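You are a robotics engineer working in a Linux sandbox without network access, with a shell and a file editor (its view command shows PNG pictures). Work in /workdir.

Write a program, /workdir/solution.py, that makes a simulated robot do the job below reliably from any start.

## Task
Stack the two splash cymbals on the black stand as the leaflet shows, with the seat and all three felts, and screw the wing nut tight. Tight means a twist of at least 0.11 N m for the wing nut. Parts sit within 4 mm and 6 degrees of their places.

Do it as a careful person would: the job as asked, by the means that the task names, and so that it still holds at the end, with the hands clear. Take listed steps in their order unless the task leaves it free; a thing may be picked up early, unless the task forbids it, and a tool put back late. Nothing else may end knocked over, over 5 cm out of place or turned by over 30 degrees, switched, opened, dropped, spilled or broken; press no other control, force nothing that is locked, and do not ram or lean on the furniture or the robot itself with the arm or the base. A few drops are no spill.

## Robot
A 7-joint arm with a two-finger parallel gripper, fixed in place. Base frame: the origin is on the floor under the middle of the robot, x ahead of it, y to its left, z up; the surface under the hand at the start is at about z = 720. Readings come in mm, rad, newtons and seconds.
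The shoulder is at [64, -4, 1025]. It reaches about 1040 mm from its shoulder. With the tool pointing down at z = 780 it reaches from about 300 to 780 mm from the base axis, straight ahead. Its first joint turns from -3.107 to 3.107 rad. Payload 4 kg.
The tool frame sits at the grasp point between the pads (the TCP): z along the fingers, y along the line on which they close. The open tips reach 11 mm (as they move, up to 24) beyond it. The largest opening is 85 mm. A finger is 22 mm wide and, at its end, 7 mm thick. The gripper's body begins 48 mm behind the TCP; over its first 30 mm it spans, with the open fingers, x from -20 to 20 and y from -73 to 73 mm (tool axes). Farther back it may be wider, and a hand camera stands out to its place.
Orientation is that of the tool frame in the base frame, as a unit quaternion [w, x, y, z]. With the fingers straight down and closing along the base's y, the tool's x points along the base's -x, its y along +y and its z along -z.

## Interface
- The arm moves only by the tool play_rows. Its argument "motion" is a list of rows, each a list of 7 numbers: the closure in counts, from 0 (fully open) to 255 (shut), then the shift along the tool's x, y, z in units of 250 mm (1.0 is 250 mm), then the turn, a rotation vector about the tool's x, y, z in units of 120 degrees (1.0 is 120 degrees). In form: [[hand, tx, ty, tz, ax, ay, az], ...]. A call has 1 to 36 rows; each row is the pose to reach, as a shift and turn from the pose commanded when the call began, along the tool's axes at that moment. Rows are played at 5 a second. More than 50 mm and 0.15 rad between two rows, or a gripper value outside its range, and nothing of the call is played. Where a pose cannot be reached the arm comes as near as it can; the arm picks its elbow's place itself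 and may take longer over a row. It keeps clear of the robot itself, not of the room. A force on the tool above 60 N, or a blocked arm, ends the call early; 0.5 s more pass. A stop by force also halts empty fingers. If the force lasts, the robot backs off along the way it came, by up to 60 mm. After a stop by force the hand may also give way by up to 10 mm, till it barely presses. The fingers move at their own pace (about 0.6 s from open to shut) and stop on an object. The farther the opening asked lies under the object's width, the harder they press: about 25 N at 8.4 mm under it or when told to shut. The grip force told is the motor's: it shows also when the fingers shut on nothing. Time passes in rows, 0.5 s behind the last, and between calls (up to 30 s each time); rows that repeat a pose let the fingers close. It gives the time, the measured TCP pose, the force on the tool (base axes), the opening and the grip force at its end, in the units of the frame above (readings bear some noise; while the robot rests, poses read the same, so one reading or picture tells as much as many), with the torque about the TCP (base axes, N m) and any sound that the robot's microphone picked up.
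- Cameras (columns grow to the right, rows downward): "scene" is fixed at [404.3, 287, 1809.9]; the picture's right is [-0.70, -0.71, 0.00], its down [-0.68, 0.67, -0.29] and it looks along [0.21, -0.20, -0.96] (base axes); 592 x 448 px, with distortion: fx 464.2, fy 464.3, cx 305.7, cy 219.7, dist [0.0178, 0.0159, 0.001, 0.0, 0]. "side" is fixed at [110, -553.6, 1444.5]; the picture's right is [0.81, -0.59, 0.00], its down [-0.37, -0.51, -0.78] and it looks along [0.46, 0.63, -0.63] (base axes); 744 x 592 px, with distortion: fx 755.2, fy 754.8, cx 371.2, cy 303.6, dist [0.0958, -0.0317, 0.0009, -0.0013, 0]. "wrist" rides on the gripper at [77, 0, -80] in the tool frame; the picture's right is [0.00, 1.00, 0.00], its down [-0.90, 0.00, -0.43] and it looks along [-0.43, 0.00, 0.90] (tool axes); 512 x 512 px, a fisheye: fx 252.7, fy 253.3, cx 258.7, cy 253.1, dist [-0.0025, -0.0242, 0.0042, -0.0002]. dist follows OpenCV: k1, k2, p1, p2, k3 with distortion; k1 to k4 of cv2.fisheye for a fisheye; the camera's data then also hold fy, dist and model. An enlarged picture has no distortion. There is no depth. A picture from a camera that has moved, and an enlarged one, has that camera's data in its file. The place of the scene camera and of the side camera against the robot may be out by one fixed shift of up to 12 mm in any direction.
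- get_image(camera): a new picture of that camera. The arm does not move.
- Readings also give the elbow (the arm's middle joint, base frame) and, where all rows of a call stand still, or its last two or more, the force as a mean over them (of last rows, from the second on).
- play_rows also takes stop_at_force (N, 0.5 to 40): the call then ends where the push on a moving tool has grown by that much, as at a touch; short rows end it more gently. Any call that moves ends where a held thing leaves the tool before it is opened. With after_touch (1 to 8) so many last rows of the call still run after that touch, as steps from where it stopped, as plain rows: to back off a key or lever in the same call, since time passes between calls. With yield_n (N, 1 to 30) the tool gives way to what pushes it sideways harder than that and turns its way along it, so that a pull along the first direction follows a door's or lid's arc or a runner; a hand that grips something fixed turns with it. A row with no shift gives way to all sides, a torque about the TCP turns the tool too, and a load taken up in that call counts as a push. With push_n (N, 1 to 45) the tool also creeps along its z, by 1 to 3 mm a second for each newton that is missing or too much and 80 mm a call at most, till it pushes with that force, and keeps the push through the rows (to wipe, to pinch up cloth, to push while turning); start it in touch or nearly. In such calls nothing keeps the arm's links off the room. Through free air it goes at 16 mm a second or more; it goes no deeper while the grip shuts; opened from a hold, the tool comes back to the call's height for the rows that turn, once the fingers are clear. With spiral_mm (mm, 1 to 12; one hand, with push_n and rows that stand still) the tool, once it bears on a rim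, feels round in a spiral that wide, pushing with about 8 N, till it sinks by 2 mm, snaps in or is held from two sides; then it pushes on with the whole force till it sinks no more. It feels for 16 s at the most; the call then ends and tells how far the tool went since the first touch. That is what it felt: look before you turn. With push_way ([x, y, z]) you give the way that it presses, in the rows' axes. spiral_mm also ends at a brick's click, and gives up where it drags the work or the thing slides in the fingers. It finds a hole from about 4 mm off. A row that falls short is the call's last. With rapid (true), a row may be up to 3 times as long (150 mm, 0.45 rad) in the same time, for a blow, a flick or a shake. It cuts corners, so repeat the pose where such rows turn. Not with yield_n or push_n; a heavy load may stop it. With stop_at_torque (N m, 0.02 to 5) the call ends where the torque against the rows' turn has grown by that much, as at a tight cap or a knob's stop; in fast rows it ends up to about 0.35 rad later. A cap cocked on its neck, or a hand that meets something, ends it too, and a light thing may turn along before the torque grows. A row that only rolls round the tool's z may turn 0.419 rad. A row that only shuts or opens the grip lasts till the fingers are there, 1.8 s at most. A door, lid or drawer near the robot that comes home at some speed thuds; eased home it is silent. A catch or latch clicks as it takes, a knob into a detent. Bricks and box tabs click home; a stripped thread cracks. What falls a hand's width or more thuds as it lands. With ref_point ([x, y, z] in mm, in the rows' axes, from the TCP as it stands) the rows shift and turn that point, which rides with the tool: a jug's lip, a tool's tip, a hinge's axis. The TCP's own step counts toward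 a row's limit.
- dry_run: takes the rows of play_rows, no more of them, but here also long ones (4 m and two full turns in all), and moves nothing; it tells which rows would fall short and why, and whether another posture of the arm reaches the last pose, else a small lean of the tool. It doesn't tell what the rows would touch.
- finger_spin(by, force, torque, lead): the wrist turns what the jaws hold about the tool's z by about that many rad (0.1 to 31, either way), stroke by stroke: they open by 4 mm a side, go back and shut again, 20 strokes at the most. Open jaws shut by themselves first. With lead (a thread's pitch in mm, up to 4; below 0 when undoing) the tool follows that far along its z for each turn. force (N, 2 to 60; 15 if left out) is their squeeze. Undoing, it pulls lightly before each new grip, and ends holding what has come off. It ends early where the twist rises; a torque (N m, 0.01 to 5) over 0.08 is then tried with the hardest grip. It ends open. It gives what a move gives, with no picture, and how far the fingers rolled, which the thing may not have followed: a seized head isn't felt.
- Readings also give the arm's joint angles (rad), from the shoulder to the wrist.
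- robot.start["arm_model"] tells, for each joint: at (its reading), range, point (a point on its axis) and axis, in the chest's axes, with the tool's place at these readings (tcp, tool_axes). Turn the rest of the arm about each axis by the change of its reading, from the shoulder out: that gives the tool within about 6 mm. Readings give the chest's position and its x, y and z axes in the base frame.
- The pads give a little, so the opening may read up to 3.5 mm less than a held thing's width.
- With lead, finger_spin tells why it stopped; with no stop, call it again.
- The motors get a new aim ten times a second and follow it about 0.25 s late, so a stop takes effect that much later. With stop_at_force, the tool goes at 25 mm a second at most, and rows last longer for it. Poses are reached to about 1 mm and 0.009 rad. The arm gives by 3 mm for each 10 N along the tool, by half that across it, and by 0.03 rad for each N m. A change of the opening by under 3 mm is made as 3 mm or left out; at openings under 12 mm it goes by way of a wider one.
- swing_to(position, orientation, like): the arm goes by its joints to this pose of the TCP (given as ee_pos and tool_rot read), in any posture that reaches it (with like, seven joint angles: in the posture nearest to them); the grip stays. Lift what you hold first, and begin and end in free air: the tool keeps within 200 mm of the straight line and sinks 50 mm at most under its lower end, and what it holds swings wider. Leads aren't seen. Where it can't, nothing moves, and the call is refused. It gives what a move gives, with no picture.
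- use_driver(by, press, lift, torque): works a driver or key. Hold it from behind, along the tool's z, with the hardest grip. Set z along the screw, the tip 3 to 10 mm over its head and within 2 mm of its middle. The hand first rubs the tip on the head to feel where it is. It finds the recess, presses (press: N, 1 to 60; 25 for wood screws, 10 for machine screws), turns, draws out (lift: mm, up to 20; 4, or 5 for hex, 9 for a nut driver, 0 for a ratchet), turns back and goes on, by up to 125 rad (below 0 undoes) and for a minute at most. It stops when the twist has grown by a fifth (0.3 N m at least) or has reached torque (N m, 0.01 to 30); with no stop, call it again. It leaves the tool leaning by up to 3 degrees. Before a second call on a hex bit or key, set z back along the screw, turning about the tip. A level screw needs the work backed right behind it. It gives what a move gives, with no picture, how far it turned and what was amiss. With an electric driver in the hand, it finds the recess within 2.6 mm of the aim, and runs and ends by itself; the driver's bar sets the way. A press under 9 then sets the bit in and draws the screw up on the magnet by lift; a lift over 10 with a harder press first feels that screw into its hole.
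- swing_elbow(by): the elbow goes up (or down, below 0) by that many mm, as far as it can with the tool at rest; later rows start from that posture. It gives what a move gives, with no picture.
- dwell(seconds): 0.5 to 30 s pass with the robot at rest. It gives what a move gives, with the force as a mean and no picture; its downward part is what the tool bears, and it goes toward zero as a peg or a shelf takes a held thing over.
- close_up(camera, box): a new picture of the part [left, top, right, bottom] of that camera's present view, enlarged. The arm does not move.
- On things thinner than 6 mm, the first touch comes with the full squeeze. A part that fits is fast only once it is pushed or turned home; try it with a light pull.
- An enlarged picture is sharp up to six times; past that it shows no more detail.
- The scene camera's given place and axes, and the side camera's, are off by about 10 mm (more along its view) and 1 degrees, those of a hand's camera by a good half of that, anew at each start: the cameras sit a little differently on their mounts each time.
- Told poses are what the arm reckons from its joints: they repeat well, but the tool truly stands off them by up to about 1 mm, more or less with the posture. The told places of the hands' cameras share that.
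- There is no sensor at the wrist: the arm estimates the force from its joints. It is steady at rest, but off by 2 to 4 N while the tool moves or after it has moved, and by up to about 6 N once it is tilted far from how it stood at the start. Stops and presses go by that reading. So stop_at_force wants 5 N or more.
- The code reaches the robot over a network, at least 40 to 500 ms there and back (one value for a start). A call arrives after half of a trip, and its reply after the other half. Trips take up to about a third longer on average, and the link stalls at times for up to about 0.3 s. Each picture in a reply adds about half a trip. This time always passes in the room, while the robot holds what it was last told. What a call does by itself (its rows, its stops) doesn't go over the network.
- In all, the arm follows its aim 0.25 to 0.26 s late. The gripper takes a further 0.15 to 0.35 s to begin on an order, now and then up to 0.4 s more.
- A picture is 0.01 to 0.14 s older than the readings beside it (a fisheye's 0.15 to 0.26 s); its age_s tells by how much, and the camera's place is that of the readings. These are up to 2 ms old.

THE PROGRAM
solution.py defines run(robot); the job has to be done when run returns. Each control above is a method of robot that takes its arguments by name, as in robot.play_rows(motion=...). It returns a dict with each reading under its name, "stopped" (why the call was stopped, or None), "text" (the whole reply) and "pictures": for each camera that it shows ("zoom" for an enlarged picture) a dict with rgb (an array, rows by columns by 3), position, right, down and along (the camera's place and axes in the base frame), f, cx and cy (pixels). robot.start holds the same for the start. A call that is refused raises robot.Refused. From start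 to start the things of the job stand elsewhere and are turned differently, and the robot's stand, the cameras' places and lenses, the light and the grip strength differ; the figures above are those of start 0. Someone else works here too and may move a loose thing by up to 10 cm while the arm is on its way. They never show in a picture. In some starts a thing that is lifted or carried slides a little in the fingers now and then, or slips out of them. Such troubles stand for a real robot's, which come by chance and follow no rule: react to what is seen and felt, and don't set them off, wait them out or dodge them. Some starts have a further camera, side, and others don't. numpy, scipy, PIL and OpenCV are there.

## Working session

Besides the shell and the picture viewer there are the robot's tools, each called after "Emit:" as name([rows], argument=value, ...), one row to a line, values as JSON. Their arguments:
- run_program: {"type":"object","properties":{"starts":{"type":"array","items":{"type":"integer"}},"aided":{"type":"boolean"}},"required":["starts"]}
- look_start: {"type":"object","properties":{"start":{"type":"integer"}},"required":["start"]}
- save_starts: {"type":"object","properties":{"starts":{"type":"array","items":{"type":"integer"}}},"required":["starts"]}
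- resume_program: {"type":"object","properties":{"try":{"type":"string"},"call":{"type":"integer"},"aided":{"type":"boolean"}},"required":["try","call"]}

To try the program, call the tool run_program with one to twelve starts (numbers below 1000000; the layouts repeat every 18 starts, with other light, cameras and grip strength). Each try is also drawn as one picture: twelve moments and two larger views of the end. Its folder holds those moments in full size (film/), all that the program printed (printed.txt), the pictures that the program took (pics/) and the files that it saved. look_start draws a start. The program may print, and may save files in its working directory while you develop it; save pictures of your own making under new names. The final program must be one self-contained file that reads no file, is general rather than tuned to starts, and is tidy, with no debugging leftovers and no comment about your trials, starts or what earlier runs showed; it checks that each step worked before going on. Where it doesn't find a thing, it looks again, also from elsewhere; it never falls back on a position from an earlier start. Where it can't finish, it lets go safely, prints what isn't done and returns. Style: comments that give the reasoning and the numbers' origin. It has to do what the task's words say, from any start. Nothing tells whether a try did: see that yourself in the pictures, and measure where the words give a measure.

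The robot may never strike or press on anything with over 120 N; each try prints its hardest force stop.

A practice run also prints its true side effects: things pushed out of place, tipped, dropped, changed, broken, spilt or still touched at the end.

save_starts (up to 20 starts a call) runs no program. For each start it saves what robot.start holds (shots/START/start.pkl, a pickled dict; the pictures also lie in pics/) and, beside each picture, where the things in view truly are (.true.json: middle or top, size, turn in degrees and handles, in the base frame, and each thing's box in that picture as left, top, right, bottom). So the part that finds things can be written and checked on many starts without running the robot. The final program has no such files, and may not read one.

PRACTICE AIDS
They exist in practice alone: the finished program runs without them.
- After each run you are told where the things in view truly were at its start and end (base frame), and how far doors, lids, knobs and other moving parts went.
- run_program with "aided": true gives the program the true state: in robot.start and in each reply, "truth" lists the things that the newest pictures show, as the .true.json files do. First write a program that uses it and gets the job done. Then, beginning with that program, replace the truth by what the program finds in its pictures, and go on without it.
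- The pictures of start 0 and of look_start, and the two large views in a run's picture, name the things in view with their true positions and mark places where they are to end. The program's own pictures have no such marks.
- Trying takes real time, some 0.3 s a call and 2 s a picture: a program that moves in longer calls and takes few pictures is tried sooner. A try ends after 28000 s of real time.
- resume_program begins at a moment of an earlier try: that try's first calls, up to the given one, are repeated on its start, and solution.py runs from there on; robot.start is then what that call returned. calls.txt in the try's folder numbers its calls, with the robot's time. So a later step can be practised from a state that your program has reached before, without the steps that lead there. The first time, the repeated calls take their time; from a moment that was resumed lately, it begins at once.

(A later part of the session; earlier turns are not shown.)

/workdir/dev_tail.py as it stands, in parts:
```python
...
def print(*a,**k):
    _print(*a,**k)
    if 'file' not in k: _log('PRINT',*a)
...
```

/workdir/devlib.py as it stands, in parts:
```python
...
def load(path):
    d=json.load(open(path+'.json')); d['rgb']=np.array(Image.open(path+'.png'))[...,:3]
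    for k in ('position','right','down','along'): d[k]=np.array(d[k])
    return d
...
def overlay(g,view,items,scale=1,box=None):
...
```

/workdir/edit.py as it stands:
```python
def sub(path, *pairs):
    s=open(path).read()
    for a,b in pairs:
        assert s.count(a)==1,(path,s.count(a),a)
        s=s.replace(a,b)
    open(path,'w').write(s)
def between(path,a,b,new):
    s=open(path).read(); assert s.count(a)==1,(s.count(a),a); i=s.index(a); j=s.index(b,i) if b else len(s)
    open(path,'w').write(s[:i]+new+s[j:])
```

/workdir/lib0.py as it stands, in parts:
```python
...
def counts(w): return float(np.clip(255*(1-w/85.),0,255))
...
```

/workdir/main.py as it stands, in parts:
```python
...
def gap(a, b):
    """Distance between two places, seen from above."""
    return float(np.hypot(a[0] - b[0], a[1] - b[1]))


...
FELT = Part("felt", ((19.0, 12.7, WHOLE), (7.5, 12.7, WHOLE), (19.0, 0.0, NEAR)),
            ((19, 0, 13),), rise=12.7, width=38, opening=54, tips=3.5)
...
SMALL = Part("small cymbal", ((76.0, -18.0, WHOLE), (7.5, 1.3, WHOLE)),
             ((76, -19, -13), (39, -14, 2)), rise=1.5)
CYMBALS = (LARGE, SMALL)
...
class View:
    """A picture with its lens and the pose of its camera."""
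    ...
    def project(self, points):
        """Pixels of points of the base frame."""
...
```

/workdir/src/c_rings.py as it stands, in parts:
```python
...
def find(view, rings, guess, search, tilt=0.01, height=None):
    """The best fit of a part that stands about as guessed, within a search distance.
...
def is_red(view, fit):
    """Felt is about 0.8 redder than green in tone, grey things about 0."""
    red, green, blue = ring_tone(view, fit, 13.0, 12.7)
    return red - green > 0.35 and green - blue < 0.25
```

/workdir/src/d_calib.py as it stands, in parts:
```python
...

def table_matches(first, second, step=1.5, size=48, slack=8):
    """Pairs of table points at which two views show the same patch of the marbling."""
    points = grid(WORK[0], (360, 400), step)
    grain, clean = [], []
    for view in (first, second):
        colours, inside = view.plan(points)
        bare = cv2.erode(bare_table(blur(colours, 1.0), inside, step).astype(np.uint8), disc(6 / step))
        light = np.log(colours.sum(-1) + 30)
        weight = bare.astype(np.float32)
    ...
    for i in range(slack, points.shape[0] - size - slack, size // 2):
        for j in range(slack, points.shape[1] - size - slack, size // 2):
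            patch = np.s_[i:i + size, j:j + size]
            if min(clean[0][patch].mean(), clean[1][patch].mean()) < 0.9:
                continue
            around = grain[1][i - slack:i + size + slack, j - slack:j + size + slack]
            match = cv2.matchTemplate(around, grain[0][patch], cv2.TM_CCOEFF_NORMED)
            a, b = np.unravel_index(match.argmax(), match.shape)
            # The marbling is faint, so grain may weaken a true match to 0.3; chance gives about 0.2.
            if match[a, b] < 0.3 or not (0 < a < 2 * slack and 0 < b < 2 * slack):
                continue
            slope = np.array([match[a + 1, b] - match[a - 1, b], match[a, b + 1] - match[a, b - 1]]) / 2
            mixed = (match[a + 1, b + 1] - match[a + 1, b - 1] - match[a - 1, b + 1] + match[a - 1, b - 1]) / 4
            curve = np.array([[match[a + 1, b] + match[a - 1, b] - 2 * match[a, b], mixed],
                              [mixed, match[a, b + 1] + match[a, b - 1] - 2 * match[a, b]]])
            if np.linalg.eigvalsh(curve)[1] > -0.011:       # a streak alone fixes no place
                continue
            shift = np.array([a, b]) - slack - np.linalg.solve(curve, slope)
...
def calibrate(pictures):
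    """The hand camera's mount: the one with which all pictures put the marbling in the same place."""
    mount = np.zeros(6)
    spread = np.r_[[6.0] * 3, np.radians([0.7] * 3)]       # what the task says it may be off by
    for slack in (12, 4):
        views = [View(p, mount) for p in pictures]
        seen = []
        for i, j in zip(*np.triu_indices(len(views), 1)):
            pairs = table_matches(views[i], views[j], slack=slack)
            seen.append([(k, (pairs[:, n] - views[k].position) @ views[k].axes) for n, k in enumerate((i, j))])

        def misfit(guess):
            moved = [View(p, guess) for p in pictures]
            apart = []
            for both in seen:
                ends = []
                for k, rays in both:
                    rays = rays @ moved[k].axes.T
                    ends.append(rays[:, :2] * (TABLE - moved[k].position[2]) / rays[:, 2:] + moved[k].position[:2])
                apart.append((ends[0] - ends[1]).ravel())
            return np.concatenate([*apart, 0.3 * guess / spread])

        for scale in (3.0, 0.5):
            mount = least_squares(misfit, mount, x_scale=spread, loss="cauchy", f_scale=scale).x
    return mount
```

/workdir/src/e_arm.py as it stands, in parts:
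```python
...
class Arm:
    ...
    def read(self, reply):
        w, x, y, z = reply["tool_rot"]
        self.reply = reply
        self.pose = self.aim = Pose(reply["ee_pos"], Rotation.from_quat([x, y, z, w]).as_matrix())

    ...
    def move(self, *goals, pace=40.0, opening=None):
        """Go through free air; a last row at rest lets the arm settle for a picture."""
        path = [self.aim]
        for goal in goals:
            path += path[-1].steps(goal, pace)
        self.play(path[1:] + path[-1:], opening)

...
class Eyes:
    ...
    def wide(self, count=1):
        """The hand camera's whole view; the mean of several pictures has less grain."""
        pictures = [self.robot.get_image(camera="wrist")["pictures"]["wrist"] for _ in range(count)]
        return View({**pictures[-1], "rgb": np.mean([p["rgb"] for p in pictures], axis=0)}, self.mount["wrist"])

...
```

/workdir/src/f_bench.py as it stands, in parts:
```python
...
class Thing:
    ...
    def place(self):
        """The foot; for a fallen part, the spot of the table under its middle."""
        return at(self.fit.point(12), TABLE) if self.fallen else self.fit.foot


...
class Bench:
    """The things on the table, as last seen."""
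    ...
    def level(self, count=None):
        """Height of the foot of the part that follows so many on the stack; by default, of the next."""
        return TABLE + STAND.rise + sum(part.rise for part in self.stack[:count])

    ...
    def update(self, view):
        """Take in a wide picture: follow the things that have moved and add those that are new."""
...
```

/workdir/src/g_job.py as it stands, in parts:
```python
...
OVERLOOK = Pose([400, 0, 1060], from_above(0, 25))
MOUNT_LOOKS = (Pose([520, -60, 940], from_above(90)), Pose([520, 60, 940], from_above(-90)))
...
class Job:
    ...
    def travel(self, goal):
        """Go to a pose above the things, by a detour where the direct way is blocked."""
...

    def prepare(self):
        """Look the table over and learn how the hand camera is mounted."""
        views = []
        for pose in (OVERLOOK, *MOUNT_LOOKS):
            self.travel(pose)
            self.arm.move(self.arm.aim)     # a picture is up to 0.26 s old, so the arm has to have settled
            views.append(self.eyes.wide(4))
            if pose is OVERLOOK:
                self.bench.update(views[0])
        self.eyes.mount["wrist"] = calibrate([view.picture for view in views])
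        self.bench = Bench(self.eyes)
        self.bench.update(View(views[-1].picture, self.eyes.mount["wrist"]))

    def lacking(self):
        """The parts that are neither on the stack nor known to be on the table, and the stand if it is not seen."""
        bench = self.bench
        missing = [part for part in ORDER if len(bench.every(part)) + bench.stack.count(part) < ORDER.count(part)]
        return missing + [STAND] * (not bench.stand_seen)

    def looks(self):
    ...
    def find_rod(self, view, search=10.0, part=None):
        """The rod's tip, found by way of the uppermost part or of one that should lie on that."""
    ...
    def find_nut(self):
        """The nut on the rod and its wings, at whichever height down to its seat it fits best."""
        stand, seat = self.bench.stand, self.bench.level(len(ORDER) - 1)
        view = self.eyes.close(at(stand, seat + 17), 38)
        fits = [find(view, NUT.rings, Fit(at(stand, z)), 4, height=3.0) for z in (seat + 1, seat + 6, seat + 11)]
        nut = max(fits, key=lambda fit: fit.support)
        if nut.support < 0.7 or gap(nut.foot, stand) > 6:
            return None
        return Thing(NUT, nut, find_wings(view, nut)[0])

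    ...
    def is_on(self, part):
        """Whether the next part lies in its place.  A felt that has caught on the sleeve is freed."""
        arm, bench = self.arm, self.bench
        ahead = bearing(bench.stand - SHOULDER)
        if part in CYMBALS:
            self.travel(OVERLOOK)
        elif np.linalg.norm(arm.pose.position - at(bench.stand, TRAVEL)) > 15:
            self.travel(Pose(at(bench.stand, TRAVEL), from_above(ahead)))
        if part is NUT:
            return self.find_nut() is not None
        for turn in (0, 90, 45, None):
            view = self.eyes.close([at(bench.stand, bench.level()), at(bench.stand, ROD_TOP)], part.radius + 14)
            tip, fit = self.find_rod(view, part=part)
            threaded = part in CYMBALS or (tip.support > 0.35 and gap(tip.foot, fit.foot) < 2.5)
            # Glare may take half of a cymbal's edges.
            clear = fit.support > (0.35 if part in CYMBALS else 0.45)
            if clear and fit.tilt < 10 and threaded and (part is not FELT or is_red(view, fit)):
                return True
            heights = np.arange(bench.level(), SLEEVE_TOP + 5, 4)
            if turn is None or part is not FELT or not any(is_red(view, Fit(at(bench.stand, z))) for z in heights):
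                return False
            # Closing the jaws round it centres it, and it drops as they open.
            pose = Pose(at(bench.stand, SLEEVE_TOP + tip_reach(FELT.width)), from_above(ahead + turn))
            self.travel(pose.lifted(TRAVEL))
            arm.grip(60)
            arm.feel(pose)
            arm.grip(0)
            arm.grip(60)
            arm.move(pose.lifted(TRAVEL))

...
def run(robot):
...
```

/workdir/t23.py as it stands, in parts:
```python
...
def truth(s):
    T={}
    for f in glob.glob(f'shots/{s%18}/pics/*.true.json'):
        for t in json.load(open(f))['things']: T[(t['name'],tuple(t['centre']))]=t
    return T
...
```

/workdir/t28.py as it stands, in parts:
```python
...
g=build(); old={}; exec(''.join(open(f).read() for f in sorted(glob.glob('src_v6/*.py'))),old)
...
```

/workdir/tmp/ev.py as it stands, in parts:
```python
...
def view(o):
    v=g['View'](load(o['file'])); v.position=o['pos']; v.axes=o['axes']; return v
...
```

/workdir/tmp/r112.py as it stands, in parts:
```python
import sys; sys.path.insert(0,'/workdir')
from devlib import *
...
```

```bash
cd /workdir && python3 - <<'E'
import sys; sys.path.insert(0,'/workdir')
from edit import sub
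sub('/workdir/src/d_calib.py',
('''    """The hand camera's mount: the one with which all pictures put the marbling in the same place."""
''','''    """The hand camera's mount: the one with which all pictures put the marbling in the same place.
    None if too few patches bear it out."""
'''),
("    for slack in (12, 4):\n","    for slack in (44, 10, 4):       # three times that spread sets two views 65 mm, or 44 steps, apart\n"),
("for scale in (3.0, 0.5):","for scale in (slack, 3.0, 0.5):"),
('''f_scale=scale).x
    return mount
''','''f_scale=scale).x
    agreeing = np.sum(np.linalg.norm(misfit(mount)[:-6].reshape(-1, 2), axis=1) < 1.5)
    return mount if agreeing > 25 else None
'''),
("def table_matches(first, second, step=1.5, size=48, slack=8):","def table_matches(first, second, slack, step=1.5, size=48):"),
("slack=slack)","slack)"),
("            # The marbling is faint, so grain may weaken a true match to 0.3; chance gives about 0.2.\n","            # The marbling is faint, so grain weakens a true match; the fit sorts out the false ones.\n"))
s=open('/workdir/src/g_job.py').read()
i,j=s.index('    def prepare'),s.index('    def lacking')
s=s[:i]+'''    def prepare(self):
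        """Look the table over and learn how the hand camera is mounted."""
        for count in (4, 8, 16):
            views = []
            for pose in (OVERLOOK, *MOUNT_LOOKS):
                self.travel(pose)
                self.arm.move(self.arm.aim)     # a picture is up to 0.26 s old, so the arm has to have settled
                views.append(self.eyes.wide(count))
                if pose is OVERLOOK:
                    self.bench.update(views[0])
            mount = calibrate([view.picture for view in views])
            if mount is not None:
                self.eyes.mount["wrist"] = mount
                self.bench = Bench(self.eyes)
                self.bench.update(View(views[-1].picture, mount))
                return
        print("The hand camera's mount could not be measured; going on with its told place.")

'''+s[j:]
open('/workdir/src/g_job.py','w').write(s)
E
awk 'length>120' src/*.py
cat > t30.py <<'E'
from t28 import *
def shifted(p,e):
    v=g['View'](p,e); return dict(p,position=v.position,right=v.axes[:,0],down=v.axes[:,1],along=v.axes[:,2])
def job(run):
    fs=[f for f in sorted(glob.glob(f'runs/{run}/pics/*_wrist.png')) if '000_' not in f][:3]
    P=[load(f[:-4]) for f in fs]; t=time.process_time(); m=g['calibrate'](P); t=time.process_time()-t
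    if m is None: return run,None
    rng=np.random.default_rng(int(run.split('start')[1])); P=[shifted(p,m) for p in P]; out=[]
    pts=g['grid'](np.array([620,0,720.]),(200,250),100).reshape(-1,3); v0=g['View'](P[0])
    for k in range(3):
        e=rng.normal(size=6)*np.r_[6,6,9,np.radians([.7]*3)]*1.5
        Q=[shifted(p,e) for p in P]; r=g['calibrate'](Q)
        raw=np.linalg.norm(g['View'](Q[0]).project(pts)-v0.project(pts),axis=1).max()*1.76
        out.append('%.0f>%s'%(raw,'None' if r is None else '%.1f'%(np.linalg.norm(g['View'](Q[0],r).project(pts)-v0.project(pts),axis=1).max()*1.76)))
    return run,m[:3].round(1),'cpu %.1f'%t,*out
if __name__=='__main__':
    runs='027_start90 022_start64 036_start128 036_start133 036_start135 035_start115 023_start81 023_start74 022_start66 023_start79 035_start121 022_start58 022_start62 036_start126 035_start117 035_start114'.split()
    with Pool(2) as p:
        for a in p.map(job,runs): print(*a)
E
OMP_NUM_THREADS=1 timeout 570 python3 t30.py
```

```text
027_start90 [ 8.8 -1.  -6.2] cpu 1.4 16>0.0 26>0.0 20>0.0
022_start64 [ 6.2 11.4  4.9] cpu 1.4 21>0.1 12>0.0 21>0.1
036_start128 [  2.5   7.8 -10.9] cpu 1.4 26>0.0 26>0.1 19>0.0
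036_start133 [-3.   4.2 -4.7] cpu 1.4 16>1.6 30>1.8 36>0.8
036_start135 [ 1.5 -4.2 -2.8] cpu 1.3 29>0.0 18>0.0 44>0.1
035_start115 [3.2 0.4 0.4] cpu 1.4 29>0.1 7>0.2 24>0.2
023_start81 [ 4.6  2.  -4.1] cpu 1.3 18>0.1 23>0.0 24>0.1
023_start74 [ 2.6 -2.   5.7] cpu 1.3 11>0.0 18>0.0 18>0.0
022_start66 [-2.8  3.3  8.3] cpu 1.4 16>0.0 12>0.0 13>0.0
023_start79 [ 1.3 -3.7 12.8] cpu 1.5 18>0.1 14>0.3 15>0.2
035_start121 [-6.  -2.1  3.4] cpu 1.4 15>0.0 20>0.0 34>0.0
022_start58 [ 5.1 -1.1 14.6] cpu 1.3 25>0.5 7>0.7 16>0.8
022_start62 [ 4.6  4.8 -2.9] cpu 1.2 20>0.0 23>0.0 16>0.0
036_start126 [ 0.5  1.3 -9.1] cpu 1.3 24>0.0 20>0.0 15>0.0
035_start117 [ 0.6 -2.2 14. ] cpu 1.6 17>0.1 11>0.1 14>0.2
035_start114 [0.7 3.4 4.6] cpu 1.3 14>0.1 10>0.1 20>0.1
```

```bash
cd /workdir && cp -r src src_v7 && cat > t31.py <<'E'
from t28 import *
def mount(run):
    fs=[f for f in sorted(glob.glob(f'runs/{run}/pics/*_wrist.png')) if '000_' not in f][:3]
    return old['calibrate']([load(f[:-4]) for f in fs])
class B: pass
def check(run,stand,show=False):
    m=mount(run); ims=[]; res=[]
    for f in sorted(glob.glob(f'runs/{run}/pics/*_zoom.json')):
        j=json.load(open(f))
        if np.linalg.norm(np.array(j['position'])-[435,0,1165])>8: continue
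        v=g['View'](load(f[:-5]),m)
        for part,n in ((g['LARGE'],2),(g['SMALL'],4)):
            job=g['Job'].__new__(g['Job']); job.bench=g['Bench'](None); job.bench.stand=np.array([*stand,720.]); job.bench.stack=list(g['ORDER'][:n])
            z=job.bench.level(); c=v.project(np.array([*stand,z])); e=np.linalg.norm(v.project(np.array([stand[0],stand[1]+part.radius+14,z]))-c)
            if not(170<e<270 and np.abs(c-256).max()<90): continue
            tip,fit=job.find_rod(v,part=part)
            res.append((f[-13:-10],part.name[0],round(fit.support,2),round(fit.tilt,1),round(tip.support,2),round(g['gap'](fit.foot,stand),1)))
            if show and part is g['SMALL']: ims.append(overlay(g,v,[(part.rings,fit)]))
    return res,ims
if __name__=='__main__':
    res,ims=check('036_start131',(714,-32),True); print(res)
    Image.fromarray(np.hstack(ims[-4:])).resize((384*len(ims[-4:]),384)).save('tmp/v.png')
E
OMP_NUM_THREADS=1 python3 t31.py
```

```text
[('138', 'l', 0.74, 0.1, 0.55, 2.0), ('138', 's', 0.11, 0.3, 0.55, 2.5), ('161', 'l', 0.75, 0.1, 0.55, 2.0), ('161', 's', 0.25, 0.3, 0.55, 1.9), ('192', 's', 0.33, 0.7, 0.91, 2.3), ('196', 'l', 0.71, 0.1, 0.91, 2.2), ('196', 's', 0.38, 0.7, 0.91, 2.2), ('197', 's', 0.31, 0.3, 0.85, 2.2), ('227', 'l', 0.72, 0.1, 0.91, 1.9), ('227', 's', 0.38, 0.8, 0.91, 2.1), ('228', 's', 0.37, 0.8, 0.9, 2.3), ('230', 'l', 0.72, 0.2, 0.89, 2.0), ('230', 's', 0.37, 0.6, 0.89, 2.1), ('248', 'l', 0.72, 0.2, 0.9, 2.1), ('248', 's', 0.38, 0.7, 0.91, 2.4), ('270', 'l', 0.72, 0.2, 0.88, 2.3), ('270', 's', 0.38, 2.3, 0.88, 2.9)]
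```

View /workdir/tmp/v.png

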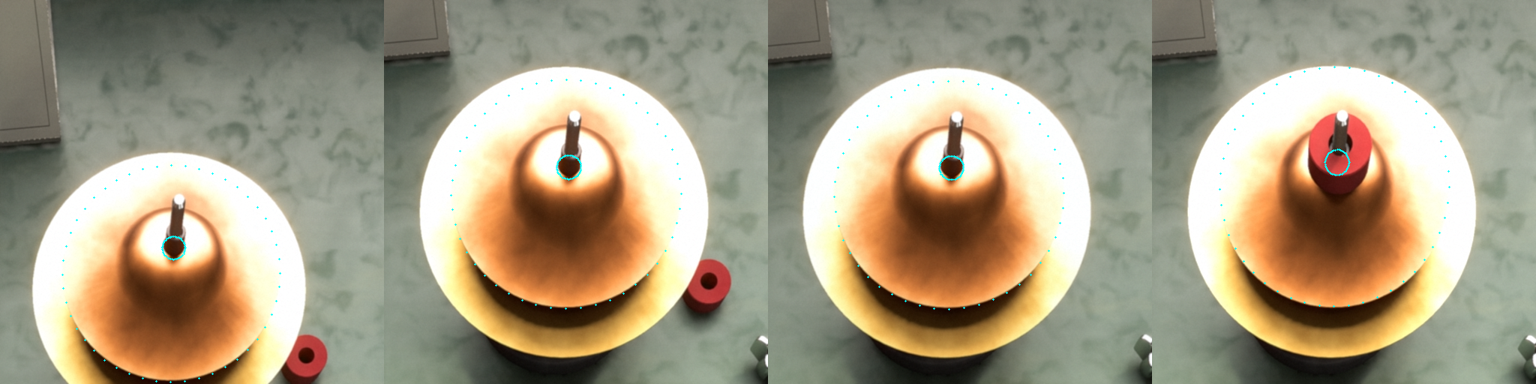

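```bash
cd /workdir && cat > t32.py <<'E'
from t31 import *
from t23 import truth
def job(run):
    s=int(run.split('start')[1]); stand=[c[:2] for n,c in truth(s) if 'stand' in n][0]
    m=mount(run); res=[]
    for f in sorted(glob.glob(f'runs/{run}/pics/*_zoom.json')):
        j=json.load(open(f))
        if np.linalg.norm(np.array(j['position'])-[435,0,1165])>8: continue
        v=g['View'](load(f[:-5]),m)
        z=720+85+8+12.7; c=v.project(np.array([*stand,z])); e=np.linalg.norm(v.project(np.array([stand[0],stand[1]+100,z]))-c)
        if not(170<e<330 and np.abs(c-256).max()<120): continue
        o=[f[-13:-10]]
        for part,n in ((g['LARGE'],2),(g['SMALL'],4)):
            job=g['Job'].__new__(g['Job']); job.bench=g['Bench'](None); job.bench.stand=np.array([*stand,720.]); job.bench.stack=list(g['ORDER'][:n])
            tip,fit=job.find_rod(v,part=part)
            o+=[fit.support,g['find'](v,part.rings[:1],fit,2.0).support]
        res.append(o)
    return s,res
if __name__=='__main__':
    runs=[r for r in sorted(os.listdir('runs')) if r[:3] in('031','035','036')]
    with Pool(2) as p: A=p.map(job,runs)
    for s,res in A:
        R=[r for r in res if r[1]>0.4 or r[3]>0.4]
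        print(s,'Lmin %.2f'%min([r[2] for r in R if r[1]>.4],default=0),'S all/rim',' '.join('%d/%d'%(100*r[3],100*r[4]) for r in R[:7]))
E
OMP_NUM_THREADS=1 timeout 570 python3 t32.py
```

```text
102 Lmin 0.75 S all/rim 19/3 28/2 68/69 69/70 51/69 52/70 52/69
103 Lmin 0.94 S all/rim 11/4 29/3 67/63 67/65 58/66 56/65 55/65
104 Lmin 0.96 S all/rim 11/5 28/5 49/58 48/58 46/54
105 Lmin 0.96 S all/rim 12/3 10/3 27/4 69/64 64/63 65/64 49/62
106 Lmin 0.98 S all/rim 12/3 31/4 79/77 78/76 56/76 57/75 59/77
107 Lmin 0.93 S all/rim 14/5 27/4 58/56 58/57 42/55 44/57 47/59
108 Lmin 0.98 S all/rim 12/3 27/13 51/54 56/56 55/56 56/56 47/54
109 Lmin 0.99 S all/rim 7/2 27/2 70/71 73/74 73/73 58/69
110 Lmin 0.97 S all/rim 11/4 27/3 65/73 65/71 53/70
111 Lmin 0.93 S all/rim 11/7 24/6 46/49 44/46 38/45 39/47
112 Lmin 0.00 S all/rim 
113 Lmin 0.00 S all/rim 
114 Lmin 0.97 S all/rim 14/11 31/8 59/63 63/65 50/66
115 Lmin 0.98 S all/rim 11/5 12/4 27/5 63/62 60/61 62/64 54/61
116 Lmin 0.96 S all/rim 13/6 27/5 60/65 55/64 53/56 41/55
117 Lmin 0.96 S all/rim 13/7 28/8 40/51 42/53 39/52
118 Lmin 0.93 S all/rim 14/7 27/16 53/59 52/59 51/59
119 Lmin 0.99 S all/rim 17/8 15/15 31/7 70/70 71/72 72/70 55/70
120 Lmin 0.59 S all/rim 21/2 24/2 62/62 65/63 48/62
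121 Lmin 0.98 S all/rim 15/15 31/8 74/73 74/73 61/73 63/75
122 Lmin 0.99 S all/rim 11/4 29/4 67/61 70/65 48/60
123 Lmin 0.94 S all/rim 10/3 12/3 23/3 61/72 62/72 61/73 48/67
124 Lmin 0.96 S all/rim 10/3 26/2 61/70 61/70 60/70 51/70 51/71
125 Lmin 0.96 S all/rim 15/2 26/2 68/67 71/71 69/68 54/73
126 Lmin 0.99 S all/rim 13/4 28/4 82/82 82/82 66/83
127 Lmin 0.98 S all/rim 11/3 27/3 65/60 63/60 62/59 46/60
128 Lmin 0.00 S all/rim 
129 Lmin 0.98 S all/rim 9/3 28/2 57/49 59/50 38/47
130 Lmin 0.99 S all/rim 10/3 28/3 79/83 77/81 62/82 65/83
131 Lmin 0.96 S all/rim 10/2 25/3 32/32 38/37 31/31 37/37 36/35
132 Lmin 0.98 S all/rim 13/4 30/5 71/68 70/68 49/66
133 Lmin 0.98 S all/rim 22/9 16/8 18/9 43/42 45/46 43/46 38/46
134 Lmin 0.98 S all/rim 10/4 28/3 64/61 62/59 64/60 46/60
135 Lmin 0.97 S all/rim 15/10 27/17 48/57 47/59 50/60 46/57 47/60
136 Lmin 0.98 S all/rim 15/4 29/4 60/51 55/47 40/45 45/50
137 Lmin 0.98 S all/rim 10/4 10/4 29/5 56/64 54/64 56/63 48/64
```

```bash
cd /workdir && python3 - <<'E'
s=open('/workdir/t32.py').read()
s=s[:s.index("    for s,res in A:")].replace('170<e<330','170<e<420')+"    x=sorted((round(r[2],2),round(r[1],2),s) for s,res in A for r in res); print(len(x),[a for a in x if 0.15<a[0]<0.7],sum(a[0]<=.15 for a in x))\n"
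open('/workdir/t33.py','w').write(s)
import sys; sys.path.insert(0,'/workdir')
from edit import sub
sub('/workdir/src/g_job.py',('''            threaded = part in CYMBALS or (tip.support > 0.35 and gap(tip.foot, fit.foot) < 2.5)
            # Glare may take half of a cymbal's edges.
            clear = fit.support > (0.35 if part in CYMBALS else 0.45)
            if clear and fit.tilt < 10 and threaded and (part is not FELT or is_red(view, fit)):
''','''            if part in CYMBALS:
                # A felt's hole would pass for its own, so the rim alone counts.  On the large cymbal,
                # glare may take two thirds of the small one's.
                return fit.tilt < 10 and find(view, part.rings[:1], fit, 2.0).support > (0.24 if part is SMALL else 0.4)
            threaded = tip.support > 0.35 and gap(tip.foot, fit.foot) < 2.5
            if fit.support > 0.45 and fit.tilt < 10 and threaded and (part is not FELT or is_red(view, fit)):
'''))
E
awk 'length>120' src/*.py; OMP_NUM_THREADS=1 timeout 570 python3 t33.py; grep -n -B3 -A12 "" runs/036_start135/calls.txt | sed -n '1,0p'; python3 - <<'E'
import re
L=[l.split() for l in open('/workdir/runs/036_start135/calls.txt')]
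print(len(L))
E
```

```text
253 [(0.18, 0.22, 102), (0.18, 0.23, 120), (0.18, 0.28, 105), (0.18, 0.32, 123), (0.19, 0.26, 120), (0.2, 0.24, 124), (0.22, 0.54, 124), (0.23, 0.33, 123), (0.24, 0.28, 124), (0.59, 0.67, 120)] 27
1:1 8.1 s swing_to
381
```

View /workdir/runs/036_start135/film.png

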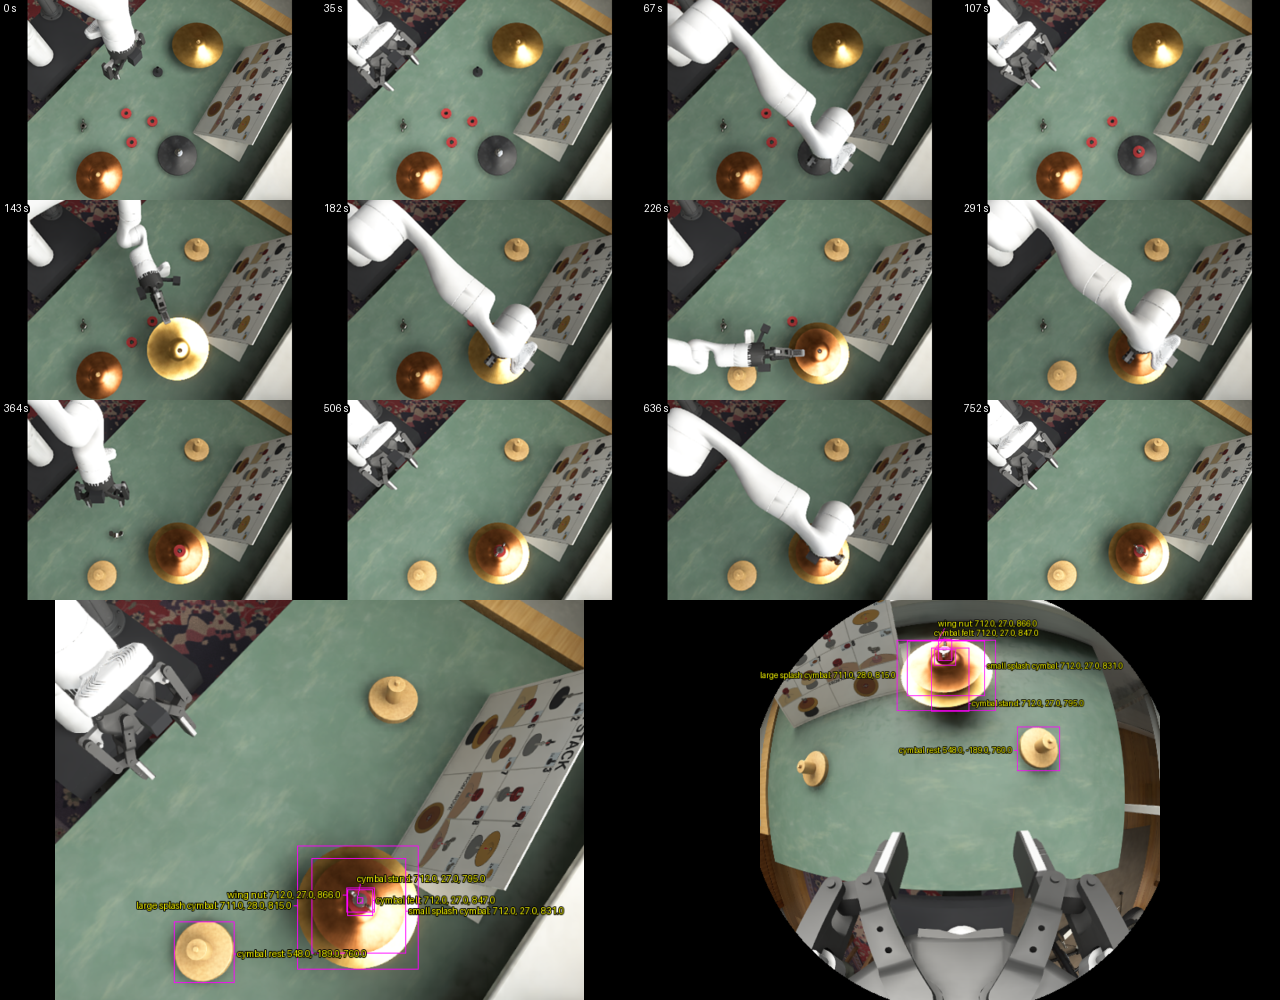

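```bash
cd /workdir && cat > t34.py <<'E'
from t31 import *
from t23 import truth
def job(run):
    s=int(run.split('start')[1]); stand=np.array([c[:2] for n,c in truth(s) if 'stand' in n][0])
    m=mount(run); res=[]
    for f in sorted(glob.glob(f'runs/{run}/pics/*_zoom.json')):
        j=json.load(open(f)); p=np.array(j['position'])
        if not(935<p[2]<985 and 60<np.linalg.norm(p[:2]-stand)<95): continue
        v=g['View'](load(f[:-5]),m); seat=720+85+8+12.7*3+3
        F=max([g['find'](v,g['NUT'].rings,g['Fit']([*stand,z]),4,height=3.0) for z in (seat+1,seat+6,seat+11)],key=lambda f:f.support)
        res.append((f[:-5],F.support,g['gap'](F.foot,stand),F.foot,m))
    return s,res
if __name__=='__main__':
    runs=[r for r in sorted(os.listdir('runs')) if r[:3] in('035','036') and r[-3:]!='128']
    with Pool(2) as p: A=p.map(job,runs)
    pickle.dump(A,open('tmp/nut.pkl','wb'))
    for s,res in A:
        a=np.array([r[1:3] for r in res]); print(s,len(a),np.sort(a[:,0])[:5],'median %.2f'%np.median(a[:,0]),'gap max %.1f'%a[:,1].max())
E
OMP_NUM_THREADS=1 timeout 570 python3 t34.py
```

```text
114 27 [0.82 0.84 0.85 0.87 0.87] median 0.92 gap max 2.9
115 33 [0.84 0.85 0.85 0.86 0.87] median 0.91 gap max 4.9
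116 47 [0.83 0.84 0.86 0.86 0.87] median 0.90 gap max 5.0
117 33 [0.82 0.83 0.84 0.84 0.85] median 0.87 gap max 4.9
118 53 [0.82 0.83 0.84 0.84 0.84] median 0.90 gap max 4.8
119 31 [0.89 0.9  0.9  0.9  0.9 ] median 0.94 gap max 4.1
120 33 [0.79 0.79 0.8  0.81 0.82] median 0.88 gap max 3.9
121 53 [0.84 0.84 0.85 0.86 0.86] median 0.94 gap max 3.9
122 33 [0.84 0.87 0.89 0.89 0.9 ] median 0.94 gap max 4.3
123 31 [0.82 0.82 0.83 0.83 0.84] median 0.89 gap max 4.9
124 45 [0.78 0.79 0.81 0.82 0.83] median 0.87 gap max 4.4
125 35 [0.83 0.84 0.84 0.84 0.86] median 0.91 gap max 4.4
126 39 [0.86 0.88 0.89 0.89 0.9 ] median 0.94 gap max 4.8
127 31 [0.87 0.87 0.88 0.88 0.89] median 0.93 gap max 4.8
129 45 [0.87 0.88 0.88 0.88 0.89] median 0.93 gap max 4.7
130 33 [0.87 0.88 0.88 0.88 0.9 ] median 0.94 gap max 4.5
131 29 [0.83 0.84 0.85 0.86 0.86] median 0.89 gap max 3.9
132 27 [0.85 0.87 0.87 0.89 0.9 ] median 0.93 gap max 4.9
133 31 [0.84 0.85 0.85 0.85 0.86] median 0.89 gap max 5.4
134 51 [0.77 0.83 0.85 0.85 0.85] median 0.92 gap max 4.1
135 36 [0.84 0.84 0.85 0.85 0.86] median 0.88 gap max 6.0
136 47 [0.83 0.88 0.89 0.9  0.9 ] median 0.94 gap max 3.8
137 35 [0.82 0.83 0.84 0.87 0.87] median 0.91 gap max 4.3
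```

```bash
cd /workdir && python3 - <<'E'
import sys; sys.path.insert(0,'/workdir')
from edit import sub
sub('/workdir/src/g_job.py',("gap(nut.foot, stand) > 6:","gap(nut.foot, stand) > 8:      # beside the rod it would be 14 mm off"))
E
rm -rf src_v7; cp -r src src_v7; ./mk.sh final; awk 'length>120' solution.py; diff <(cat src_v6/*.py) solution.py | grep -c '^[<>]'
```

```text
1762 solution.py
63
```

Emit:
run_program(starts=[128,138,139,140,141,142,143,144,145,146,147,148])

```text
start 128: the program ran to its end; ended at 710 s after 374 calls; force stops 0; side effects: none; picture: runs/038_start128/film.png
truly, at the start (base frame, mm): cymbal stand middle [599.0, -30.0, 795.0], turned 130.0 degrees; cymbal seat middle [450.0, 62.0, 743.0], turned 169.0 degrees; cymbal felt middle [468.0, -171.0, 726.0], turned 17.0 degrees; large splash cymbal middle [586.0, 341.0, 780.0], turned -67.0 degrees; cymbal felt middle [595.0, -181.0, 726.0], turned 98.0 degrees; small splash cymbal middle [628.0, -275.0, 781.0], turned -90.0 degrees; cymbal felt middle [629.0, 200.0, 726.0], turned -172.0 degrees; wing nut middle [444.0, -98.0, 732.0], turned -23.0 degrees; cymbal rest middle [628.0, -275.0, 760.0], turned -90.0 degrees
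truly, at the end (base frame, mm): cymbal stand middle [598.0, -30.0, 795.0], turned 130.0 degrees; cymbal seat middle [598.0, -30.0, 828.0], turned 159.0 degrees; cymbal felt middle [598.0, -29.0, 819.0], turned 42.0 degrees; large splash cymbal middle [598.0, -30.0, 815.0], turned -87.0 degrees; cymbal felt middle [598.0, -30.0, 833.0], turned 132.0 degrees; small splash cymbal middle [597.0, -30.0, 831.0], turned -86.0 degrees; cymbal felt middle [598.0, -30.0, 848.0], turned 166.0 degrees; wing nut middle [598.0, -30.0, 867.0], turned 160.0 degrees
With the wing nut: stopped in row 4: the held thing left the tool; the commanded pose is now the measured one.  Looking again.
With the wing nut: the held thing left the tool; the commanded pose is now the measured one.  Looking again.
The stack is complete and the wing nut is tight.

start 138: the program ran to its end; ended at 671 s after 344 calls; force stops 0; side effects: none; picture: runs/038_start138/film.png
truly, at the start (base frame, mm): cymbal stand middle [542.0, 72.0, 795.0], turned 179.0 degrees; cymbal seat middle [451.0, -49.0, 743.0], turned -31.0 degrees; cymbal felt middle [638.0, 226.0, 726.0], turned -47.0 degrees; large splash cymbal middle [562.0, 368.0, 780.0], turned -59.0 degrees; cymbal felt middle [720.0, 20.0, 726.0], turned 45.0 degrees; small splash cymbal middle [700.0, -276.0, 781.0], turned -70.0 degrees; cymbal felt middle [482.0, 187.0, 726.0], turned 15.0 degrees; wing nut middle [544.0, -240.0, 732.0], turned 16.0 degrees; cymbal rest middle [562.0, 368.0, 760.0], turned -59.0 degrees
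truly, at the end (base frame, mm): cymbal stand middle [543.0, 72.0, 795.0], turned 179.0 degrees; cymbal seat middle [543.0, 72.0, 828.0], turned -12.0 degrees; cymbal felt middle [543.0, 72.0, 847.0], turned 146.0 degrees; large splash cymbal middle [543.0, 73.0, 815.0], turned -74.0 degrees; cymbal felt middle [543.0, 72.0, 819.0], turned 55.0 degrees; small splash cymbal middle [543.0, 71.0, 831.0], turned -55.0 degrees; cymbal felt middle [544.0, 72.0, 833.0], turned -92.0 degrees; wing nut middle [543.0, 72.0, 866.0], turned -113.0 degrees
The stack is complete and the wing nut is tight.

start 139: the program ran to its end; ended at 755 s after 438 calls; force stops 0; side effects: none; picture: runs/038_start139/film.png
truly, at the start (base frame, mm): cymbal stand middle [729.0, 95.0, 795.0], turned -87.0 degrees; cymbal seat middle [720.0, 280.0, 743.0], turned 117.0 degrees; cymbal felt middle [659.0, -264.0, 726.0], turned 65.0 degrees; large splash cymbal middle [588.0, 357.0, 780.0], turned -71.0 degrees; cymbal felt middle [473.0, -99.0, 726.0], turned 109.0 degrees; small splash cymbal middle [538.0, -250.0, 781.0], turned -109.0 degrees; cymbal felt middle [511.0, 43.0, 726.0], turned 149.0 degrees; wing nut middle [610.0, 88.0, 732.0], turned -63.0 degrees; cymbal rest middle [538.0, -250.0, 760.0], turned -109.0 degrees
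truly, at the end (base frame, mm): cymbal stand middle [730.0, 96.0, 795.0], turned -87.0 degrees; cymbal seat middle [730.0, 96.0, 828.0], turned 117.0 degrees; cymbal felt middle [730.0, 95.0, 848.0], turned 91.0 degrees; large splash cymbal middle [730.0, 95.0, 816.0], turned -71.0 degrees; cymbal felt middle [729.0, 96.0, 819.0], turned 119.0 degrees; small splash cymbal middle [729.0, 95.0, 832.0], turned -110.0 degrees; cymbal felt middle [730.0, 96.0, 834.0], turned 138.0 degrees; wing nut middle [730.0, 96.0, 867.0], turned -26.0 degrees; cymbal rest middle [539.0, -250.0, 760.0], turned -109.0 degrees
With the wing nut: the wing nut has moved.  Looking again.
With the wing nut: the wing nut has moved.  Looking again.
The stack is complete and the wing nut is tight.

start 140: the program ran to its end; ended at 710 s after 375 calls; force stops 0; side effects: none; picture: runs/038_start140/film.png
truly, at the start (base frame, mm): cymbal stand middle [679.0, 18.0, 795.0], turned -29.0 degrees; cymbal seat middle [466.0, 206.0, 743.0], turned 69.0 degrees; cymbal felt middle [523.0, 76.0, 726.0], turned 167.0 degrees; large splash cymbal middle [580.0, 412.0, 780.0], turned -115.0 degrees; cymbal felt middle [488.0, -46.0, 726.0], turned 100.0 degrees; small splash cymbal middle [684.0, -201.0, 781.0], turned -75.0 degrees; cymbal felt middle [556.0, 173.0, 726.0], turned 65.0 degrees; wing nut middle [569.0, -208.0, 732.0], turned -141.0 degrees
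truly, at the end (base frame, mm): cymbal stand middle [680.0, 18.0, 795.0], turned -29.0 degrees; cymbal seat middle [679.0, 18.0, 828.0], turned 38.0 degrees; cymbal felt middle [680.0, 17.0, 833.0], turned 161.0 degrees; large splash cymbal middle [680.0, 18.0, 815.0], turned -131.0 degrees; cymbal felt middle [680.0, 17.0, 819.0], turned 114.0 degrees; small splash cymbal middle [680.0, 17.0, 830.0], turned -76.0 degrees; cymbal felt middle [679.0, 18.0, 847.0], turned 46.0 degrees; wing nut middle [680.0, 18.0, 866.0], turned -98.0 degrees
With the wing nut: stopped in row 8: the held thing left the tool; the commanded pose is now the measured one.  Looking again.
With the wing nut: stopped in row 6: the held thing left the tool; the commanded pose is now the measured one.  Looking again.
The stack is complete and the wing nut is tight.

start 141: the program ran to its end; ended at 614 s after 350 calls; force stops 0; side effects: none; picture: runs/038_start141/film.png
truly, at the start (base frame, mm): cymbal stand middle [595.0, -60.0, 795.0], turned -94.0 degrees; cymbal seat middle [568.0, 115.0, 743.0], turned 26.0 degrees; cymbal felt middle [752.0, -174.0, 726.0], turned 16.0 degrees; large splash cymbal middle [743.0, 255.0, 780.0], turned -83.0 degrees; cymbal felt middle [565.0, -181.0, 726.0], turned -164.0 degrees; small splash cymbal middle [627.0, -342.0, 781.0], turned -83.0 degrees; cymbal felt middle [728.0, -249.0, 726.0], turned -75.0 degrees; wing nut middle [777.0, -56.0, 732.0], turned 178.0 degrees; cymbal rest middle [627.0, -342.0, 760.0], turned -83.0 degrees
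truly, at the end (base frame, mm): cymbal stand middle [594.0, -60.0, 795.0], turned -94.0 degrees; cymbal seat middle [594.0, -60.0, 828.0], turned 8.0 degrees; cymbal felt middle [594.0, -60.0, 847.0], turned -114.0 degrees; large splash cymbal middle [594.0, -59.0, 814.0], turned -93.0 degrees; cymbal felt middle [594.0, -59.0, 819.0], turned -144.0 degrees; small splash cymbal middle [594.0, -60.0, 830.0], turned -78.0 degrees; cymbal felt middle [595.0, -60.0, 833.0], turned -83.0 degrees; wing nut middle [594.0, -60.0, 866.0], turned -56.0 degrees
The stack is complete and the wing nut is tight.

start 142: the program ran to its end; ended at 755 s after 459 calls; force stops 0; side effects: none; picture: runs/038_start142/film.png
truly, at the start (base frame, mm): cymbal stand middle [615.0, 38.0, 795.0], turned -93.0 degrees; cymbal seat middle [530.0, 155.0, 743.0], turned -111.0 degrees; cymbal felt middle [475.0, -87.0, 726.0], turned -70.0 degrees; large splash cymbal middle [670.0, 367.0, 780.0], turned -90.0 degrees; cymbal felt middle [745.0, -68.0, 726.0], turned 85.0 degrees; small splash cymbal middle [740.0, -276.0, 781.0], turned -74.0 degrees; cymbal felt middle [712.0, 201.0, 726.0], turned -125.0 degrees; wing nut middle [833.0, -123.0, 732.0], turned 128.0 degrees; cymbal rest middle [670.0, 367.0, 760.0], turned -90.0 degrees
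truly, at the end (base frame, mm): cymbal stand middle [615.0, 38.0, 795.0], turned -93.0 degrees; cymbal seat middle [615.0, 38.0, 828.0], turned -130.0 degrees; cymbal felt middle [616.0, 38.0, 833.0], turned -56.0 degrees; large splash cymbal middle [615.0, 37.0, 815.0], turned -95.0 degrees; cymbal felt middle [615.0, 38.0, 819.0], turned 77.0 degrees; small splash cymbal middle [615.0, 38.0, 831.0], turned -69.0 degrees; cymbal felt middle [615.0, 38.0, 847.0], turned 175.0 degrees; wing nut middle [615.0, 38.0, 866.0], turned 15.0 degrees
With the wing nut: stopped in row 6: the held thing left the tool; the commanded pose is now the measured one.  Looking again.
The stack is complete and the wing nut is tight.

start 143: the program ran to its end; ended at 622 s after 335 calls; force stops 0; side effects: none; picture: runs/038_start143/film.png
truly, at the start (base frame, mm): cymbal stand middle [555.0, 65.0, 795.0], turned -102.0 degrees; cymbal seat middle [407.0, 298.0, 743.0], turned 34.0 degrees; cymbal felt middle [728.0, 108.0, 726.0], turned 174.0 degrees; large splash cymbal middle [530.0, 331.0, 780.0], turned -95.0 degrees; cymbal felt middle [430.0, 5.0, 726.0], turned -108.0 degrees; small splash cymbal middle [587.0, -249.0, 781.0], turned -91.0 degrees; cymbal felt middle [430.0, 172.0, 726.0], turned -30.0 degrees; wing nut middle [586.0, -164.0, 732.0], turned 14.0 degrees; cymbal rest middle [530.0, 331.0, 760.0], turned -95.0 degrees
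truly, at the end (base frame, mm): cymbal stand middle [555.0, 65.0, 795.0], turned -102.0 degrees; cymbal seat middle [556.0, 65.0, 828.0], turned -137.0 degrees; cymbal felt middle [555.0, 64.0, 819.0], turned -125.0 degrees; large splash cymbal middle [555.0, 66.0, 815.0], turned -110.0 degrees; cymbal felt middle [556.0, 66.0, 847.0], turned 60.0 degrees; small splash cymbal middle [556.0, 65.0, 831.0], turned -72.0 degrees; cymbal felt middle [556.0, 64.0, 833.0], turned 3.0 degrees; wing nut middle [555.0, 65.0, 866.0], turned -166.0 degrees; cymbal rest middle [587.0, -248.0, 760.0], turned -91.0 degrees
The stack is complete and the wing nut is tight.

start 144: the program ran to its end; ended at 647 s after 339 calls; force stops 0; side effects: none; picture: runs/038_start144/film.png
truly, at the start (base frame, mm): cymbal stand middle [690.0, 80.0, 795.0], turned -91.0 degrees; cymbal seat middle [670.0, 208.0, 743.0], turned -92.0 degrees; cymbal felt middle [495.0, -203.0, 726.0], turned 57.0 degrees; large splash cymbal middle [677.0, 344.0, 780.0], turned -65.0 degrees; cymbal felt middle [743.0, -56.0, 726.0], turned 140.0 degrees; small splash cymbal middle [714.0, -256.0, 781.0], turned -92.0 degrees; cymbal felt middle [561.0, -40.0, 726.0], turned -74.0 degrees; wing nut middle [633.0, -94.0, 732.0], turned -151.0 degrees; cymbal rest middle [677.0, 344.0, 760.0], turned -65.0 degrees
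truly, at the end (base frame, mm): cymbal stand middle [689.0, 80.0, 795.0], turned -91.0 degrees; cymbal seat middle [689.0, 80.0, 828.0], turned -149.0 degrees; cymbal felt middle [689.0, 80.0, 819.0], turned 102.0 degrees; large splash cymbal middle [690.0, 79.0, 815.0], turned -66.0 degrees; cymbal felt middle [689.0, 80.0, 847.0], turned -143.0 degrees; small splash cymbal middle [688.0, 80.0, 831.0], turned -92.0 degrees; cymbal felt middle [690.0, 80.0, 833.0], turned -66.0 degrees; wing nut middle [689.0, 80.0, 866.0], turned 11.0 degrees
The stack is complete and the wing nut is tight.

start 145: the program ran to its end; ended at 694 s after 372 calls; force stops 0; side effects: none; picture: runs/038_start145/film.png
truly, at the start (base frame, mm): cymbal stand middle [686.0, -6.0, 795.0], turned -91.0 degrees; cymbal seat middle [842.0, -46.0, 743.0], turned -98.0 degrees; cymbal felt middle [629.0, 109.0, 726.0], turned -11.0 degrees; large splash cymbal middle [608.0, 271.0, 780.0], turned -79.0 degrees; cymbal felt middle [475.0, 0.0, 726.0], turned -177.0 degrees; small splash cymbal middle [765.0, -236.0, 781.0], turned -70.0 degrees; cymbal felt middle [484.0, 90.0, 726.0], turned 114.0 degrees; wing nut middle [618.0, -318.0, 732.0], turned -57.0 degrees; cymbal rest middle [608.0, 271.0, 760.0], turned -79.0 degrees
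truly, at the end (base frame, mm): cymbal stand middle [687.0, -6.0, 795.0], turned -91.0 degrees; cymbal seat middle [687.0, -7.0, 828.0], turned -102.0 degrees; cymbal felt middle [687.0, -7.0, 847.0], turned -20.0 degrees; large splash cymbal middle [686.0, -6.0, 815.0], turned -85.0 degrees; cymbal felt middle [688.0, -6.0, 819.0], turned -175.0 degrees; small splash cymbal middle [688.0, -7.0, 831.0], turned -41.0 degrees; cymbal felt middle [687.0, -7.0, 833.0], turned 113.0 degrees; wing nut middle [687.0, -6.0, 866.0], turned -146.0 degrees
The stack is complete and the wing nut is tight.

start 146: the program ran to its end; ended at 626 s after 376 calls; force stops 0; side effects: none; picture: runs/038_start146/film.png
truly, at the start (base frame, mm): cymbal stand middle [599.0, -30.0, 795.0], turned 130.0 degrees; cymbal seat middle [450.0, 62.0, 743.0], turned 169.0 degrees; cymbal felt middle [468.0, -171.0, 726.0], turned 17.0 degrees; large splash cymbal middle [586.0, 341.0, 780.0], turned -67.0 degrees; cymbal felt middle [595.0, -181.0, 726.0], turned 98.0 degrees; small splash cymbal middle [628.0, -275.0, 781.0], turned -90.0 degrees; cymbal felt middle [629.0, 200.0, 726.0], turned -172.0 degrees; wing nut middle [444.0, -98.0, 732.0], turned -23.0 degrees; cymbal rest middle [628.0, -275.0, 760.0], turned -90.0 degrees
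truly, at the end (base frame, mm): cymbal stand middle [600.0, -30.0, 795.0], turned 130.0 degrees; cymbal seat middle [600.0, -30.0, 828.0], turned 159.0 degrees; cymbal felt middle [600.0, -30.0, 819.0], turned 41.0 degrees; large splash cymbal middle [600.0, -30.0, 815.0], turned -87.0 degrees; cymbal felt middle [599.0, -30.0, 833.0], turned 162.0 degrees; small splash cymbal middle [599.0, -30.0, 831.0], turned -85.0 degrees; cymbal felt middle [600.0, -31.0, 847.0], turned 163.0 degrees; wing nut middle [600.0, -30.0, 866.0], turned -143.0 degrees
The stack is complete and the wing nut is tight.

start 147: the program ran to its end; ended at 599 s after 320 calls; force stops 0; side effects: none; picture: runs/038_start147/film.png
truly, at the start (base frame, mm): cymbal stand middle [651.0, -36.0, 795.0], turned 41.0 degrees; cymbal seat middle [441.0, 173.0, 743.0], turned 175.0 degrees; cymbal felt middle [601.0, 115.0, 726.0], turned -105.0 degrees; large splash cymbal middle [544.0, 279.0, 780.0], turned -93.0 degrees; cymbal felt middle [486.0, -22.0, 726.0], turned -144.0 degrees; small splash cymbal middle [496.0, -301.0, 781.0], turned -72.0 degrees; cymbal felt middle [627.0, -220.0, 726.0], turned -175.0 degrees; wing nut middle [388.0, -60.0, 732.0], turned 84.0 degrees; cymbal rest middle [496.0, -301.0, 760.0], turned -72.0 degrees
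truly, at the end (base frame, mm): cymbal stand middle [651.0, -36.0, 795.0], turned 41.0 degrees; cymbal seat middle [651.0, -36.0, 828.0], turned 156.0 degrees; cymbal felt middle [651.0, -36.0, 833.0], turned 175.0 degrees; large splash cymbal middle [650.0, -35.0, 815.0], turned -108.0 degrees; cymbal felt middle [651.0, -35.0, 819.0], turned -145.0 degrees; small splash cymbal middle [650.0, -37.0, 831.0], turned -63.0 degrees; cymbal felt middle [652.0, -36.0, 847.0], turned -138.0 degrees; wing nut middle [651.0, -36.0, 866.0], turned 12.0 degrees; cymbal rest middle [544.0, 279.0, 760.0], turned -93.0 degrees
The stack is complete and the wing nut is tight.

start 148: the program ran to its end; ended at 745 s after 402 calls; force stops 0; side effects: none; picture: runs/038_start148/film.png
truly, at the start (base frame, mm): cymbal stand middle [681.0, -7.0, 795.0], turned -95.0 degrees; cymbal seat middle [761.0, 128.0, 743.0], turned 107.0 degrees; cymbal felt middle [848.0, -40.0, 726.0], turned 19.0 degrees; large splash cymbal middle [717.0, 258.0, 780.0], turned -116.0 degrees; cymbal felt middle [545.0, 9.0, 726.0], turned -102.0 degrees; small splash cymbal middle [587.0, -208.0, 781.0], turned -96.0 degrees; cymbal felt middle [573.0, 208.0, 726.0], turned -6.0 degrees; wing nut middle [689.0, 141.0, 732.0], turned 153.0 degrees; cymbal rest middle [587.0, -208.0, 760.0], turned -96.0 degrees
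truly, at the end (base frame, mm): cymbal stand middle [681.0, -7.0, 795.0], turned -95.0 degrees; cymbal seat middle [681.0, -7.0, 828.0], turned 58.0 degrees; cymbal felt middle [680.0, -7.0, 819.0], turned 29.0 degrees; large splash cymbal middle [681.0, -7.0, 815.0], turned -116.0 degrees; cymbal felt middle [680.0, -7.0, 833.0], turned 106.0 degrees; small splash cymbal middle [680.0, -8.0, 831.0], turned -97.0 degrees; cymbal felt middle [681.0, -7.0, 848.0], turned -22.0 degrees; wing nut middle [681.0, -7.0, 867.0], turned 83.0 degrees; cymbal rest middle [587.0, -208.0, 760.0], turned -96.0 degrees
With the wing nut: the wing nut is not to be seen on the rod.  Looking again.
The stack is complete and the wing nut is tight.
```

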